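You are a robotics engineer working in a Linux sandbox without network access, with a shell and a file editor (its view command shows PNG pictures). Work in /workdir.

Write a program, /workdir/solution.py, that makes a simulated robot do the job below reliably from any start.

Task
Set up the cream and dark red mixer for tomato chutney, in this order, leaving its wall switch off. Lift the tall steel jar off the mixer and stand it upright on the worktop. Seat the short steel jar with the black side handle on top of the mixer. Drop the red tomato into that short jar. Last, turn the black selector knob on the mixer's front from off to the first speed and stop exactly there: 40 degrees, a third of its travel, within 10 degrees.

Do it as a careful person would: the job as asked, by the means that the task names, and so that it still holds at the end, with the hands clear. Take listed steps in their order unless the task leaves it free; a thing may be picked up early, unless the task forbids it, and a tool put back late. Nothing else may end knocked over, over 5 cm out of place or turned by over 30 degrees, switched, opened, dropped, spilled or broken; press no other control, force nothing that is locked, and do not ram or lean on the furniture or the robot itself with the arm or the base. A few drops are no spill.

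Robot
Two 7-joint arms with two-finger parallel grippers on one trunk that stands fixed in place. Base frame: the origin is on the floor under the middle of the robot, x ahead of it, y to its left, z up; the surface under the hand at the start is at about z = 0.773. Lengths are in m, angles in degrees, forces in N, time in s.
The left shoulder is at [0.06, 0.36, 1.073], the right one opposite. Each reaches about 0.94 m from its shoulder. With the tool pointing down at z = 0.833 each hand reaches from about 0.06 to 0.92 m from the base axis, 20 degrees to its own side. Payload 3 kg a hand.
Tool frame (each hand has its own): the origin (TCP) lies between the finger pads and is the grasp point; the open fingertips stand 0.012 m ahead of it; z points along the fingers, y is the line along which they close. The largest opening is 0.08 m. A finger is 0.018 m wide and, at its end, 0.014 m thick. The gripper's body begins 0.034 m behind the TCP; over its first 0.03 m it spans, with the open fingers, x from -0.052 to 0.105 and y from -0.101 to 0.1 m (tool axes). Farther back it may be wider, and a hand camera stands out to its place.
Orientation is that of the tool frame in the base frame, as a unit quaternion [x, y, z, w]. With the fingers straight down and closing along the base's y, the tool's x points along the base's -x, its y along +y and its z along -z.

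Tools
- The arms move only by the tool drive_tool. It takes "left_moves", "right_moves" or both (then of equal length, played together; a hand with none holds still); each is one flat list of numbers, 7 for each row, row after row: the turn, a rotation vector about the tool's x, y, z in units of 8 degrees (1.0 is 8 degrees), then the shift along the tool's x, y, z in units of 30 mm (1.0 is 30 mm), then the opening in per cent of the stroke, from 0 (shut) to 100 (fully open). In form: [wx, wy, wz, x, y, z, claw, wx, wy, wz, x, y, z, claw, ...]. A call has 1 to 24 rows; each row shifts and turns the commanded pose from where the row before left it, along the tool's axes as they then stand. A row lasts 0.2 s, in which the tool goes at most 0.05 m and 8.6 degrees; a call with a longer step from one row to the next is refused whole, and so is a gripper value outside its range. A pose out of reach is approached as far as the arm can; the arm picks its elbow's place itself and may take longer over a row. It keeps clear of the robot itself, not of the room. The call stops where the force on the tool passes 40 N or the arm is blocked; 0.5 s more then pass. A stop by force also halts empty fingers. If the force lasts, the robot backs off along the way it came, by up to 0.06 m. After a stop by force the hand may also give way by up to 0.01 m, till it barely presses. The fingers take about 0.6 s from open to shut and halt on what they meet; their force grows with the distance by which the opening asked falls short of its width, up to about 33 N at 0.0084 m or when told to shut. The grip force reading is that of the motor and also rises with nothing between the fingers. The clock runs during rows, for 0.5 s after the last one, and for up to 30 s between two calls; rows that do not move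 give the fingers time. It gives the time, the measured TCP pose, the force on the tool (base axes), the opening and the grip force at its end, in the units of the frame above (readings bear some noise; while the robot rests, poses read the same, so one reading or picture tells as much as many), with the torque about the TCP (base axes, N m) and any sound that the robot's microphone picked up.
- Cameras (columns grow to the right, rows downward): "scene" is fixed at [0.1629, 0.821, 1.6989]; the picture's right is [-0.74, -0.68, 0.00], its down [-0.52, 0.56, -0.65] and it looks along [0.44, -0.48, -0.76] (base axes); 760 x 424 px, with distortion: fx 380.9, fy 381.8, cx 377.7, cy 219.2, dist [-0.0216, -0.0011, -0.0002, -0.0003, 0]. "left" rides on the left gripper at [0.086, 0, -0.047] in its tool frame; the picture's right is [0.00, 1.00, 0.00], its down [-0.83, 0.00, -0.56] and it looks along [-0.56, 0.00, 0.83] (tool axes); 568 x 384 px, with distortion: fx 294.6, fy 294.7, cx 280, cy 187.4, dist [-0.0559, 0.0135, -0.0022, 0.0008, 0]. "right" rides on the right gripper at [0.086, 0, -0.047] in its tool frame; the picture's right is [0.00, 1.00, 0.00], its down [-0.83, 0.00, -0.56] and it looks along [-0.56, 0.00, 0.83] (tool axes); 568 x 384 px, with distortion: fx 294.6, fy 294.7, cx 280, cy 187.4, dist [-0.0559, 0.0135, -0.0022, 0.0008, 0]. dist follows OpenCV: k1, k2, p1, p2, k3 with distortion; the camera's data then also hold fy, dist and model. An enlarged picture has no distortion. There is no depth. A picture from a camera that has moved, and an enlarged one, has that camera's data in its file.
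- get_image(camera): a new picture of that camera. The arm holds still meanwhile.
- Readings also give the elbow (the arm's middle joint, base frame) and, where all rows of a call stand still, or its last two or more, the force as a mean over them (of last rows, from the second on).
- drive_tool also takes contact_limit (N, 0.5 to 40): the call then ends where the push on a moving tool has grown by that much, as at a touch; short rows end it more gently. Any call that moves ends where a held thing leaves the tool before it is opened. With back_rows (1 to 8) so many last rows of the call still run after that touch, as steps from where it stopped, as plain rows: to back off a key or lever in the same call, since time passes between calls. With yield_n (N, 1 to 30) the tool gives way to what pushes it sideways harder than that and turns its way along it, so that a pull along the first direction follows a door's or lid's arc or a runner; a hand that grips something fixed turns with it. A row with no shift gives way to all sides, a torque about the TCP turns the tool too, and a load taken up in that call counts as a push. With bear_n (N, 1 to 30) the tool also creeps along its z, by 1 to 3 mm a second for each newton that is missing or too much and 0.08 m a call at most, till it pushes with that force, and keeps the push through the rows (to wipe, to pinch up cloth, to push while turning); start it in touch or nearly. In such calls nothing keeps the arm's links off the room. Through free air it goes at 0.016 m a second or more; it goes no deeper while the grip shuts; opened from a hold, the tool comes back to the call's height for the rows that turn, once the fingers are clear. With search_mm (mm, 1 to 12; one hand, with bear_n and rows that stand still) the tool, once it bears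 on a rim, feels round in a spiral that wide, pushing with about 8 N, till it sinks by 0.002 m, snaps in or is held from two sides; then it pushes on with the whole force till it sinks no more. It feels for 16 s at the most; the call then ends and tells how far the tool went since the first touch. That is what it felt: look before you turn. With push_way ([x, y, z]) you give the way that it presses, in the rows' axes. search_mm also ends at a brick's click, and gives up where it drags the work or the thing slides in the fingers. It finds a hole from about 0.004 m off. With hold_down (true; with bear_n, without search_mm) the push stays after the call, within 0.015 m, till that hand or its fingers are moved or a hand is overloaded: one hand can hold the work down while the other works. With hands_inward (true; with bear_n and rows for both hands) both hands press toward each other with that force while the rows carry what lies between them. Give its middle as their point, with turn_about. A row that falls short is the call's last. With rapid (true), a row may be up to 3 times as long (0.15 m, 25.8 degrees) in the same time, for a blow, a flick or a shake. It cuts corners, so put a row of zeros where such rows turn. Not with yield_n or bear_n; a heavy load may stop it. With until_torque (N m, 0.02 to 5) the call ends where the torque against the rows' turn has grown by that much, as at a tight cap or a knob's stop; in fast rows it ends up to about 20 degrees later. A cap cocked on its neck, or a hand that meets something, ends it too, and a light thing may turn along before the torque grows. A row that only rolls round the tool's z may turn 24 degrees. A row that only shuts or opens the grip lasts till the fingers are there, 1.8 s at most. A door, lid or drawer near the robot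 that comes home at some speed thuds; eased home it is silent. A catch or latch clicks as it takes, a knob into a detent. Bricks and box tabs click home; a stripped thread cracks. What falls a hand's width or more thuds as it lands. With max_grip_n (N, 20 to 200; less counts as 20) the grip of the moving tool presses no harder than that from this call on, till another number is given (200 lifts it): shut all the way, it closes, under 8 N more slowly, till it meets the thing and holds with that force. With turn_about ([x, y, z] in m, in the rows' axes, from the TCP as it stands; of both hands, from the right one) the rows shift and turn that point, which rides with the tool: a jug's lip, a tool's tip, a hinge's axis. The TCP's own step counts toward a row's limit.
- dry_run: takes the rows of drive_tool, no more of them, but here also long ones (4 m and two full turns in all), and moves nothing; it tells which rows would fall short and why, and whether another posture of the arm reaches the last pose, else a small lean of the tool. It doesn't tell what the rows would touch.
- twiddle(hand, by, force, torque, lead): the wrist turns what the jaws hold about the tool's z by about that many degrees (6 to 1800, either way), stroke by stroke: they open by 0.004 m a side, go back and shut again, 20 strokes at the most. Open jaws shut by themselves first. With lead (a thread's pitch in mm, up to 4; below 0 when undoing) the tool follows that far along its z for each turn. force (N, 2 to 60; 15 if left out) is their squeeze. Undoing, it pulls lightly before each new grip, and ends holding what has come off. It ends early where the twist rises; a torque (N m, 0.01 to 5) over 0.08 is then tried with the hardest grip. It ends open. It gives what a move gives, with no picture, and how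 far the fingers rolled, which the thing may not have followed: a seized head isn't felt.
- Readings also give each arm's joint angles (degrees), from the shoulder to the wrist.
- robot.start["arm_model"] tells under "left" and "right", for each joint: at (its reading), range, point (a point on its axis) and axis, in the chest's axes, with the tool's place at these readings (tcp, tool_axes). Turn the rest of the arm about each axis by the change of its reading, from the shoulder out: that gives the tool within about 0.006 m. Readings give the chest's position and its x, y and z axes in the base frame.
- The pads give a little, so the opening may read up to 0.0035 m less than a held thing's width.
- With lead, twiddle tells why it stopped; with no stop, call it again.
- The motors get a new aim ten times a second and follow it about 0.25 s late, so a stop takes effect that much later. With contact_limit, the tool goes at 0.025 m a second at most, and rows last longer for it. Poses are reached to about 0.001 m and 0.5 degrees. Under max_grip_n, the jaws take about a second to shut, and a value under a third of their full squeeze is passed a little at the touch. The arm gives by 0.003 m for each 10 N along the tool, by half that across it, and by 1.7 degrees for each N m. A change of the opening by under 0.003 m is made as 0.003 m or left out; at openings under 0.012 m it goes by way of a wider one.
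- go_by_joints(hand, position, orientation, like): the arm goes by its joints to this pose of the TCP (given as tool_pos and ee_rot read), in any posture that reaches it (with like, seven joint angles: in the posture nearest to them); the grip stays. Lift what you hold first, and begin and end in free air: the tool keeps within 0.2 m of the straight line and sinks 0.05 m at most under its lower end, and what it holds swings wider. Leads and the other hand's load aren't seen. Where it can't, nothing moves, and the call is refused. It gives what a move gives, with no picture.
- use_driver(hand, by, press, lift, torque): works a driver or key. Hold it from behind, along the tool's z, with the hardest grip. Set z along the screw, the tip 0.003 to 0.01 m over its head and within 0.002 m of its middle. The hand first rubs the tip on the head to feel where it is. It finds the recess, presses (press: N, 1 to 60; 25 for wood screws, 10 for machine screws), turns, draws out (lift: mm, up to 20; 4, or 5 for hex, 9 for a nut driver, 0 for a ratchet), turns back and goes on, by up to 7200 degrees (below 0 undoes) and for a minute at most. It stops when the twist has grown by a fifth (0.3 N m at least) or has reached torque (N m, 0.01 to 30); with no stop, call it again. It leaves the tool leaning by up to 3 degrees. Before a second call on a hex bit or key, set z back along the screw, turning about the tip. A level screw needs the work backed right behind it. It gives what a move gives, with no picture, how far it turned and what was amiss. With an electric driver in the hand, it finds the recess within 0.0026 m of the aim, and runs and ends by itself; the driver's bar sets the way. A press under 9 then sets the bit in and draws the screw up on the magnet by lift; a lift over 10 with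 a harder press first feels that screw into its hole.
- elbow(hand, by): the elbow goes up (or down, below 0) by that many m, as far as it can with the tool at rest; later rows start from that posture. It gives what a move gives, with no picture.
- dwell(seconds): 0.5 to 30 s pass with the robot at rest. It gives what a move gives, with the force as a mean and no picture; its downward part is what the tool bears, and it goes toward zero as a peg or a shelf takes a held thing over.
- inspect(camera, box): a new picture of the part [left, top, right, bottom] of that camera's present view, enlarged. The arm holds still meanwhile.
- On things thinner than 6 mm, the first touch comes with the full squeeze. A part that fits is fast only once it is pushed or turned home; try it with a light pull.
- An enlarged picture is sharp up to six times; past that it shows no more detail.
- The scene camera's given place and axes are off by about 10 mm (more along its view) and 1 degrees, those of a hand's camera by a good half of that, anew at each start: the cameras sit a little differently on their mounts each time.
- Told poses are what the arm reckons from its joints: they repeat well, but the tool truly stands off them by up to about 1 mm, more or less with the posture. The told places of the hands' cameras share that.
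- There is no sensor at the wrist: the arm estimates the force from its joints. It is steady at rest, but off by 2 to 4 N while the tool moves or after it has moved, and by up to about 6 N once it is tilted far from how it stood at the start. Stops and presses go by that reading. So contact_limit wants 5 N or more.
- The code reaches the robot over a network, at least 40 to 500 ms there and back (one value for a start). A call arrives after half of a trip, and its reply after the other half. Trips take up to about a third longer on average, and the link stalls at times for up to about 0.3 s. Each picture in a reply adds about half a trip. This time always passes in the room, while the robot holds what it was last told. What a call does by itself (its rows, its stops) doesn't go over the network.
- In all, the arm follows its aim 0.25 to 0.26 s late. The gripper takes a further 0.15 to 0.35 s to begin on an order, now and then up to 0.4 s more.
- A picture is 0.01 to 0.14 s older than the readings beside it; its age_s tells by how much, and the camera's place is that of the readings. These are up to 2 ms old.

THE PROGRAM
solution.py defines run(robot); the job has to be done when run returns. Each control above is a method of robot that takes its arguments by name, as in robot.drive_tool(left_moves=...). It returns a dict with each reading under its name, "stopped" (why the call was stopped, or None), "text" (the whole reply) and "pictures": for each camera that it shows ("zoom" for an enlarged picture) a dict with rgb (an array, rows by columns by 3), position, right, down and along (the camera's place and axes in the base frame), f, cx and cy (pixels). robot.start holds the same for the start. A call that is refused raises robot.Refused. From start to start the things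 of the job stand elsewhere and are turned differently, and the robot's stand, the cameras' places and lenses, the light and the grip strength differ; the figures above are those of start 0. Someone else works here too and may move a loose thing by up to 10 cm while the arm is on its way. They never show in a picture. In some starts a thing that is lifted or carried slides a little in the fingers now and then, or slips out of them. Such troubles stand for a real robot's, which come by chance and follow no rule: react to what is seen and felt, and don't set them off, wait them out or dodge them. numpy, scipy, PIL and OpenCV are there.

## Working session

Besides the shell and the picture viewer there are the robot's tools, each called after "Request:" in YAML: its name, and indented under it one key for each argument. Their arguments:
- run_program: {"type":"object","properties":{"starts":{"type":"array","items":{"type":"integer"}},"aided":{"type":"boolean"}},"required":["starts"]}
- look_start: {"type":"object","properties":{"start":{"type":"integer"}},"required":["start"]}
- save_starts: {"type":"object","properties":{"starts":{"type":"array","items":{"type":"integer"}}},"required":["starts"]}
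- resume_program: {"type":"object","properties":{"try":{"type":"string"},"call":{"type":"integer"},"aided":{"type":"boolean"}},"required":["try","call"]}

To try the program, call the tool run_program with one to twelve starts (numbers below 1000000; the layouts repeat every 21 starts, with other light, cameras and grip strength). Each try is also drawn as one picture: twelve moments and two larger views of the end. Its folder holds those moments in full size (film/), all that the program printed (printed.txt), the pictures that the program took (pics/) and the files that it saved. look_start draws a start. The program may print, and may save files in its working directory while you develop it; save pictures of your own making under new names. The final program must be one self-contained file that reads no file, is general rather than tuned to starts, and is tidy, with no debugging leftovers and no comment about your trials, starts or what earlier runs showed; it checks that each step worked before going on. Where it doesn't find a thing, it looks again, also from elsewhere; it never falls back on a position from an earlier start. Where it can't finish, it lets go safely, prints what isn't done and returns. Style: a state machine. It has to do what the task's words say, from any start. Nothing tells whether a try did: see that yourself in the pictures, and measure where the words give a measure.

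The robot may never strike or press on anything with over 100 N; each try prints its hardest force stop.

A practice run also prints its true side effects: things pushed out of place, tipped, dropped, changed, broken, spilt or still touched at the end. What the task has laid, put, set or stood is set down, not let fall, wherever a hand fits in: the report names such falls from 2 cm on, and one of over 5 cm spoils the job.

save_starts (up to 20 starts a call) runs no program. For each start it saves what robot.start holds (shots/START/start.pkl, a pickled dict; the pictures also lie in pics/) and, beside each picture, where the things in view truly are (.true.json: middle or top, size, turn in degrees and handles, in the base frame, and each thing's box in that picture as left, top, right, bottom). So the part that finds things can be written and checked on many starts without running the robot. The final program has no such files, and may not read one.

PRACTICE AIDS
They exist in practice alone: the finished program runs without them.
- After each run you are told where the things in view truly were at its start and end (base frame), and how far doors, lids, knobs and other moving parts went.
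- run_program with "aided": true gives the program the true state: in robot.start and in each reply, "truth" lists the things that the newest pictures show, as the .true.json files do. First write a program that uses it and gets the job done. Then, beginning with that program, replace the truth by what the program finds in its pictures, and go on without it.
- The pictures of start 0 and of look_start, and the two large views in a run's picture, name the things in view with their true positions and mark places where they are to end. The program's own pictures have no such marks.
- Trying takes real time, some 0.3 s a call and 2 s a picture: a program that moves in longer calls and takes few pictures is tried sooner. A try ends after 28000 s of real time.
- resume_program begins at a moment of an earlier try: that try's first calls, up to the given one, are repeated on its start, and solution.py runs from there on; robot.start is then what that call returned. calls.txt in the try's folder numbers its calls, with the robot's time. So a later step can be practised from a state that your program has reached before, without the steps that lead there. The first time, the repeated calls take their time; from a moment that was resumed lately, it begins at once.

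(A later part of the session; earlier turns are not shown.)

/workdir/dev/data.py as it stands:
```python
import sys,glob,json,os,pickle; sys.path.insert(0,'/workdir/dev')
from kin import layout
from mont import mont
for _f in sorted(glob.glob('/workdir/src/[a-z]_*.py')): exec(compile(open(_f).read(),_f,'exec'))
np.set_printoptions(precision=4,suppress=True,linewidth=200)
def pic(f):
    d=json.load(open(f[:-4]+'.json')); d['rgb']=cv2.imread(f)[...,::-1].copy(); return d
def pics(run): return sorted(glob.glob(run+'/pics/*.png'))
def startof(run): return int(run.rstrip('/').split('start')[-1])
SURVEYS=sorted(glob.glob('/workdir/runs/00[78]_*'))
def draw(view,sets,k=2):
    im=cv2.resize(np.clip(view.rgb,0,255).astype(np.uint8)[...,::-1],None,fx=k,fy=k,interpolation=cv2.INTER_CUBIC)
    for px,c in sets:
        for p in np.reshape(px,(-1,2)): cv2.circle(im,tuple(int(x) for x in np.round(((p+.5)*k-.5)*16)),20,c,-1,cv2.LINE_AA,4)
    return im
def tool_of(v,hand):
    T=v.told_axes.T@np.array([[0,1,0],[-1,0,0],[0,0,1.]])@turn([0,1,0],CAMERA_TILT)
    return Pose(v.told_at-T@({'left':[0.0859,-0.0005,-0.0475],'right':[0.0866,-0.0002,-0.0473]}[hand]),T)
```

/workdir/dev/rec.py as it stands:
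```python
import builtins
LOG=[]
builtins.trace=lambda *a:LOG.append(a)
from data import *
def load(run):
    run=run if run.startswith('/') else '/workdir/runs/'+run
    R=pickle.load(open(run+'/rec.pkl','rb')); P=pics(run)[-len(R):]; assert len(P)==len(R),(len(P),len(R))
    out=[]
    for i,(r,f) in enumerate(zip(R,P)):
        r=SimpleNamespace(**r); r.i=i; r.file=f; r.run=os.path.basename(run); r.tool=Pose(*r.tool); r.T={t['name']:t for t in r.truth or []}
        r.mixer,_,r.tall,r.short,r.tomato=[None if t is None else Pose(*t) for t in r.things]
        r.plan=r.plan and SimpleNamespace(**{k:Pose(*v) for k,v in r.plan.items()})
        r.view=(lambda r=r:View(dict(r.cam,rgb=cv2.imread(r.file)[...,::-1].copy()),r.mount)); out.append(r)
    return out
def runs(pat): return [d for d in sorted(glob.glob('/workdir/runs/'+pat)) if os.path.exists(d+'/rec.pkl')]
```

View /tmp/tj.png

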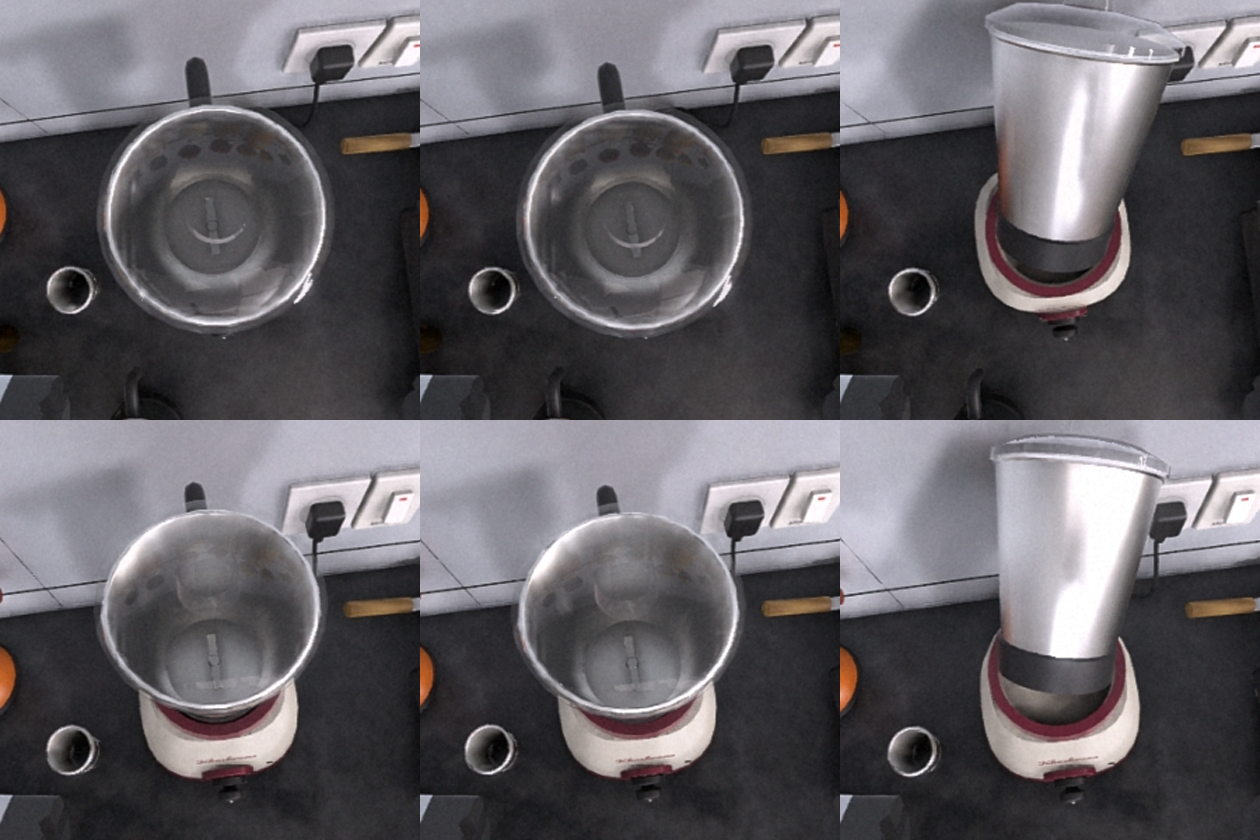

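```bash
cd /workdir; echo tall; grep -H "tall jar down" runs/0[3-7]*/log.txt | sed 's/runs\///; s/\/log.txt:tall jar down//' | awk '{printf "%s:%.0f ", $1, $2*1000}' | sed 's/_start/_/g'; echo; echo short; for f in runs/0[4-7]*/log.txt; do grep "^held .*moved" $f | sed 's/.*moved//; s/[][]//g' | awk -v f=$f '{m=sqrt($1*$1+$2*$2+$3*$3); if (m>0.012) print f, NR, $0}'; done; grep -n "LID_DOME" src/*.py | head -2; echo; grep -h "Setback in \(take\|drop\|stand\|seat\)" runs/0[4-7]*/printed.txt | sort | uniq -c; ls -d runs/0[4-7]* | wc -l
```

```text
tall
031_0:1 031_2:2 031_3:1 031_5:2 031_6:2 031_7:2 031_8:1 031_9:194 031_9:2 033_10:1 033_11:1 033_12:2 033_13:1 033_14:1 033_16:0 033_17:2 033_9:2 045_11:1 045_14:0 045_16:1 045_18:1 045_19:1 046_0:2 046_1:1 046_10:1 046_18:2 046_2:1 046_20:2 047_45:1 047_46:1 047_47:1 047_48:1 047_49:1 047_50:1 047_51:2 047_53:1 047_54:1 047_55:1 047_57:2 047_59:2 048_46:2 048_53:1 048_60:2 048_61:1 048_62:2 048_63:1 048_64:0 048_65:2 048_73:2 048_75:2 048_77:1 049_46:2 050_79:1 051_80:0 051_81:1 051_82:1 051_83:2 051_87:1 051_88:1 051_89:2 051_90:1 051_91:1 051_92:2 051_93:1 056_210:2 056_210:1 056_210:2 056_211:1 056_212:2 056_213:1 056_214:1 056_215:2 056_216:1 056_217:2 056_218:2 056_219:0 056_220:1 058_219:1 058_221:2 058_222:0 058_224:1 058_225:2 058_226:2 058_227:2 058_228:2 058_229:0 058_230:2 062_321:2 062_324:2 062_325:2 062_327:1 062_328:1 062_330:2 062_331:2 062_332:1 062_333:2 062_335:2 069_435:2 069_440:2 
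short
runs/047_start53/log.txt 3  -0.009   0.002  -0.0123
runs/047_start53/log.txt 6  -0.0089  0.004  -0.0124
runs/047_start53/log.txt 7   0.0083 -0.0016  0.0087
runs/051_start80/log.txt 1   0.0049 -0.0108 -0.0063
runs/056_start215/log.txt 1   0.0072 -0.0055 -0.0169
runs/056_start217/log.txt 1   0.0028  0.0103 -0.0077
runs/058_start219/log.txt 1   0.0026 -0.0054 -0.0193
runs/058_start221/log.txt 1   0.0004  0.0112 -0.007 
runs/058_start227/log.txt 2  0.004  0.0048 0.0129
runs/058_start227/log.txt 3  -0.004  -0.0057 -0.0126
runs/058_start227/log.txt 4  0.0072 0.0015 0.0242
runs/058_start227/log.txt 5  -0.0054 -0.0009 -0.025 
runs/058_start227/log.txt 6  0.0066 0.0007 0.0245
runs/058_start227/log.txt 7  -0.0078 -0.0008 -0.0244
runs/058_start227/log.txt 12   0.003  -0.0045  0.011 
runs/058_start227/log.txt 13   0.013  -0.0058  0.0124
src/d_things.py:12:LID_DOME = 0.189
src/g_plan.py:83:    height = LID_DOME + 0.012 * np.sin(np.radians(pitch)) + 0.009 * np.cos(np.radians(pitch))

      3 Setback in drop_tomato: a move was stopped
      1 Setback in seat_short_jar: a move was stopped
      2 Setback in seat_short_jar: the short jar does not go into its seat
      4 Setback in stand_tall_jar: a move was stopped
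      2 Setback in take_short_jar: a move was stopped
     14 Setback in take_short_jar: the short jar is no longer where it was
      7 Setback in take_tall_jar: a move was stopped
     10 Setback in take_tomato: a move was stopped
      6 Setback in take_tomato: a pose was out of reach
      6 Setback in take_tomato: no clear way was found
     10 Setback in take_tomato: the hand met something on its way
      2 Setback in take_tomato: the load was lost
      7 Setback in take_tomato: there is no way to drop the tomato into the short jar
130
```

```bash
cd /workdir; for r in 051_start80 056_start215 056_start217 058_start219 058_start221; do echo == $r; awk '/^STATE/{s=$2} (s=="take_short_jar"||s=="seat_short_jar") && (/^held /||/short jar down/||/SETB/||(/drive/&&/ g [1-9][0-9]/))' runs/$r/log.txt | sed 's/ q \[[^]]*\]//; s/stopped in.*//' | cut -c1-130 | head -12; done; head -c 1500 runs/061_start223/printed.txt
```

```text
== 051_start80
  drive r t 141.2 [0.3838, 0.0409, 0.8767] F [1.4, 0.2, 1.8] w 0.0065 g 35.1 
  drive r t 142.9 [0.3843, 0.0411, 0.9063] F [0.7, -2.3, -3.8] w 0.006 g 34.7 
  drive r t 146.5 [0.3824, 0.0423, 1.1556] F [-1.0, -0.4, -4.2] w 0.006 g 35.1 
  drive r t 150.0 [0.6114, -0.0455, 1.1251] F [-0.5, -0.5, -1.8] w 0.0047 g 34.7 
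  drive r t 153.6 [0.8409, -0.1327, 1.0952] F [0.2, 0.3, -2.9] w 0.0047 g 35.2 
  drive r t 154.7 [0.8445, -0.1413, 1.0949] F [-0.5, 1.8, -2.7] w 0.0047 g 35.1 
held [ 0.0041 -0.0426  0.052 ] 5.8964 1.2283 moved [ 0.0049 -0.0108 -0.0063]
  drive r t 156.9 [0.8419, -0.1324, 1.0985] F [2.2, -1.4, -3.2] w 0.0047 g 35.4 
held [ 0.006  -0.0242  0.0591] 0.2496 1.0666 moved [ 0.0007 -0.     -0.0008]
  drive r t 159.7 [0.8329, -0.1093, 1.0752] F [1.5, -1.2, 0.6] w 0.0047 g 35.5 
  drive r t 163.3 [0.8335, -0.1089, 1.0379] F [-0.3, 1.1, -1.6] w 0.0045 g 34.6 ["
  drive r t 164.2 [0.8328, -0.1096, 1.0402] F [-0.1, 0.9, -3.9] w 0.0045 g 35.2 
== 056_start215
  drive r t 130.1 [0.4856, -0.288, 0.8541] F [-1.2, 0.1, 1.6] w 0.0058 g 40.6 
  drive r t 131.8 [0.4852, -0.2883, 0.8822] F [-1.5, 0.9, -3.9] w 0.0031 g 41.0 
  drive r t 134.6 [0.4851, -0.2886, 1.082] F [-1.2, 0.2, -3.3] w 0.0031 g 41.9 
  drive r t 139.0 [0.793, -0.4431, 1.0708] F [-0.3, -0.5, -3.3] w 0.0031 g 41.9 
  drive r t 140.1 [0.795, -0.4528, 1.0708] F [-0.3, 0.7, -3.8] w 0.0031 g 40.8 
held [ 0.005  -0.038   0.0419] 3.3502 90.8502 moved [ 0.0072 -0.0055 -0.0169]
  drive r t 142.1 [0.7954, -0.4457, 1.087] F [-0.2, 0.5, -4.1] w 0.0031 g 40.9 
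held [ 0.0055 -0.0253  0.0603] 0.1865 90.6807 moved [ 0.0006 -0.0005 -0.0002]
  drive r t 145.1 [0.791, -0.4206, 1.0633] F [-1.6, -0.6, -3.8] w 0.0031 g 40.4 
  drive r t 148.4 [0.7909, -0.4204, 1.0269] F [-0.2, 1.0, -2.8] w 0.0031 g 41.0 ["
  drive r t 149.2 [0.7908, -0.4214, 1.0294] F [-0.5, 0.5, -4.5] w 0.0031 g 40.6 
  drive r t 150.7 [0.7913, -0.4211, 1.0268] F [-1.5, 0.3, -3.3] w 0.0031 g 40.9 ["
== 056_start217
SETBACK the short jar is no longer where it was
  drive r t 196.1 [0.5481, -0.2526, 0.8638] F [0.1, -0.7, 0.7] w 0.0046 g 39.9 
  drive r t 197.8 [0.5478, -0.2533, 0.8937] F [-0.2, -1.0, -3.4] w 0.0043 g 39.7 
  drive r t 200.8 [0.548, -0.2526, 1.0915] F [-0.9, -0.3, -4.3] w 0.0043 g 40.2 
  drive r t 205.5 [0.9199, -0.2991, 1.0817] F [-0.9, 0.6, -2.7] w 0.0043 g 40.2 
  drive r t 206.6 [0.9262, -0.2915, 1.0817] F [-0.3, 0.1, -3.5] w 0.0043 g 40.6 
held [0.0221 0.0384 0.0511] 6.2116 -140.1516 moved [ 0.0028  0.0103 -0.0077]
  drive r t 209.2 [0.921, -0.2988, 1.0852] F [0.0, 0.2, -3.1] w 0.0043 g 40.3 
held [0.0145 0.0217 0.0621] 0.1277 -139.9452 moved [-0.0009  0.0008  0.0029]
  drive r t 212.6 [0.9049, -0.3191, 1.0582] F [-0.4, 0.1, -3.0] w 0.0043 g 39.8 
  drive r t 215.9 [0.905, -0.3188, 1.0235] F [0.9, 0.1, -1.7] w 0.0042 g 40.1 ["
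  drive r t 216.8 [0.9047, -0.32, 1.026] F [0.3, 1.4, -4.0] w 0.0042 g 40.0 
== 058_start219
  drive l t 208.9 [0.6322, 0.1669, 0.8727] F [0.7, -0.3, 3.9] w 0.007 g 40.7 
  drive l t 211.2 [0.6326, 0.1669, 0.9031] F [1.2, -1.3, -2.5] w 0.0065 g 40.5 
  drive l t 214.8 [0.6335, 0.1683, 1.1002] F [1.2, -1.7, -3.2] w 0.0065 g 39.4 
  drive l t 218.6 [0.8288, 0.0091, 1.0899] F [0.8, -1.5, -3.0] w 0.0065 g 40.8 
  drive l t 219.5 [0.8327, 0.0, 1.0909] F [1.2, -0.9, -2.5] w 0.0065 g 40.1 
held [ 0.0153 -0.0406  0.0418] 4.3289 70.3066 moved [ 0.0026 -0.0054 -0.0193]
  drive l t 221.7 [0.8254, 0.0089, 1.1061] F [0.8, -1.1, -3.0] w 0.0065 g 40.3 
held [ 0.0073 -0.0233  0.0608] 0.2034 70.3121 moved [-0.0003  0.0002  0.0011]
  drive l t 224.6 [0.8152, 0.0313, 1.0812] F [1.0, -0.3, -2.5] w 0.0065 g 40.3 
  drive l t 227.7 [0.8157, 0.0308, 1.0459] F [0.6, -1.3, -0.8] w 0.0065 g 39.7 ["
  drive l t 228.5 [0.8156, 0.0317, 1.0491] F [0.3, -1.8, -2.6] w 0.0065 g 40.2 
  drive l t 229.9 [0.8153, 0.0312, 1.0458] F [1.8, -0.8, -0.9] w 0.0065 g 39.3 ["
== 058_start221
  drive r t 155.8 [0.6031, -0.4415, 0.8525] F [1.2, -1.6, 2.6] w 0.0062 g 27.8 
  drive r t 157.4 [0.6034, -0.4424, 0.8826] F [0.9, -0.6, -2.7] w 0.0056 g 27.7 
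  drive r t 160.2 [0.6024, -0.4421, 1.082] F [1.6, 0.6, -3.3] w 0.0053 g 27.7 
  drive r t 165.8 [0.9036, -0.3114, 1.0707] F [-0.5, -0.3, -3.8] w 0.0053 g 28.0 
  drive r t 166.8 [0.9111, -0.3044, 1.0711] F [-0.5, -0.5, -3.5] w 0.0053 g 28.4 
held [0.0312 0.0325 0.0529] 7.2862 -134.5257 moved [ 0.0004  0.0112 -0.007 ]
  drive r t 169.1 [0.9048, -0.3117, 1.0732] F [0.7, -1.3, -3.4] w 0.0053 g 27.6 
held [0.0201 0.0158 0.0605] 0.4547 -134.2334 moved [-0.      0.0001  0.0006]
  drive r t 171.8 [0.8866, -0.3292, 1.0479] F [0.7, 0.2, -3.6] w 0.0053 g 27.9 
  drive r t 174.9 [0.8867, -0.3282, 1.0132] F [0.7, -1.0, -2.3] w 0.0052 g 27.9 ["
  drive r t 175.8 [0.8862, -0.3284, 1.0161] F [0.2, -0.7, -3.7] w 0.0052 g 28.1 
  drive r t 177.2 [0.8868, -0.3282, 1.013] F [0.1, -0.6, -2.9] w 0.0052 g 28.0 ["
```

```bash
cd /workdir/dev; cat > /tmp/tom.py <<'E'
from rec import *
ims=[]
for r in sys.argv[1:]:
    P=pics('/workdir/runs/'+r)
    im=cv2.imread(P[-12])[70:310,164:404].copy(); cv2.putText(im,r,(4,16),0,0.5,(0,255,255),1); ims.append(im)
cv2.imwrite('/tmp/tom2.png',np.hstack(ims))
E
PYTHONPATH=.:$PYTHONPATH python /tmp/tom.py 070_start455 070_start458 070_start460
```

```text
(no output)
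```

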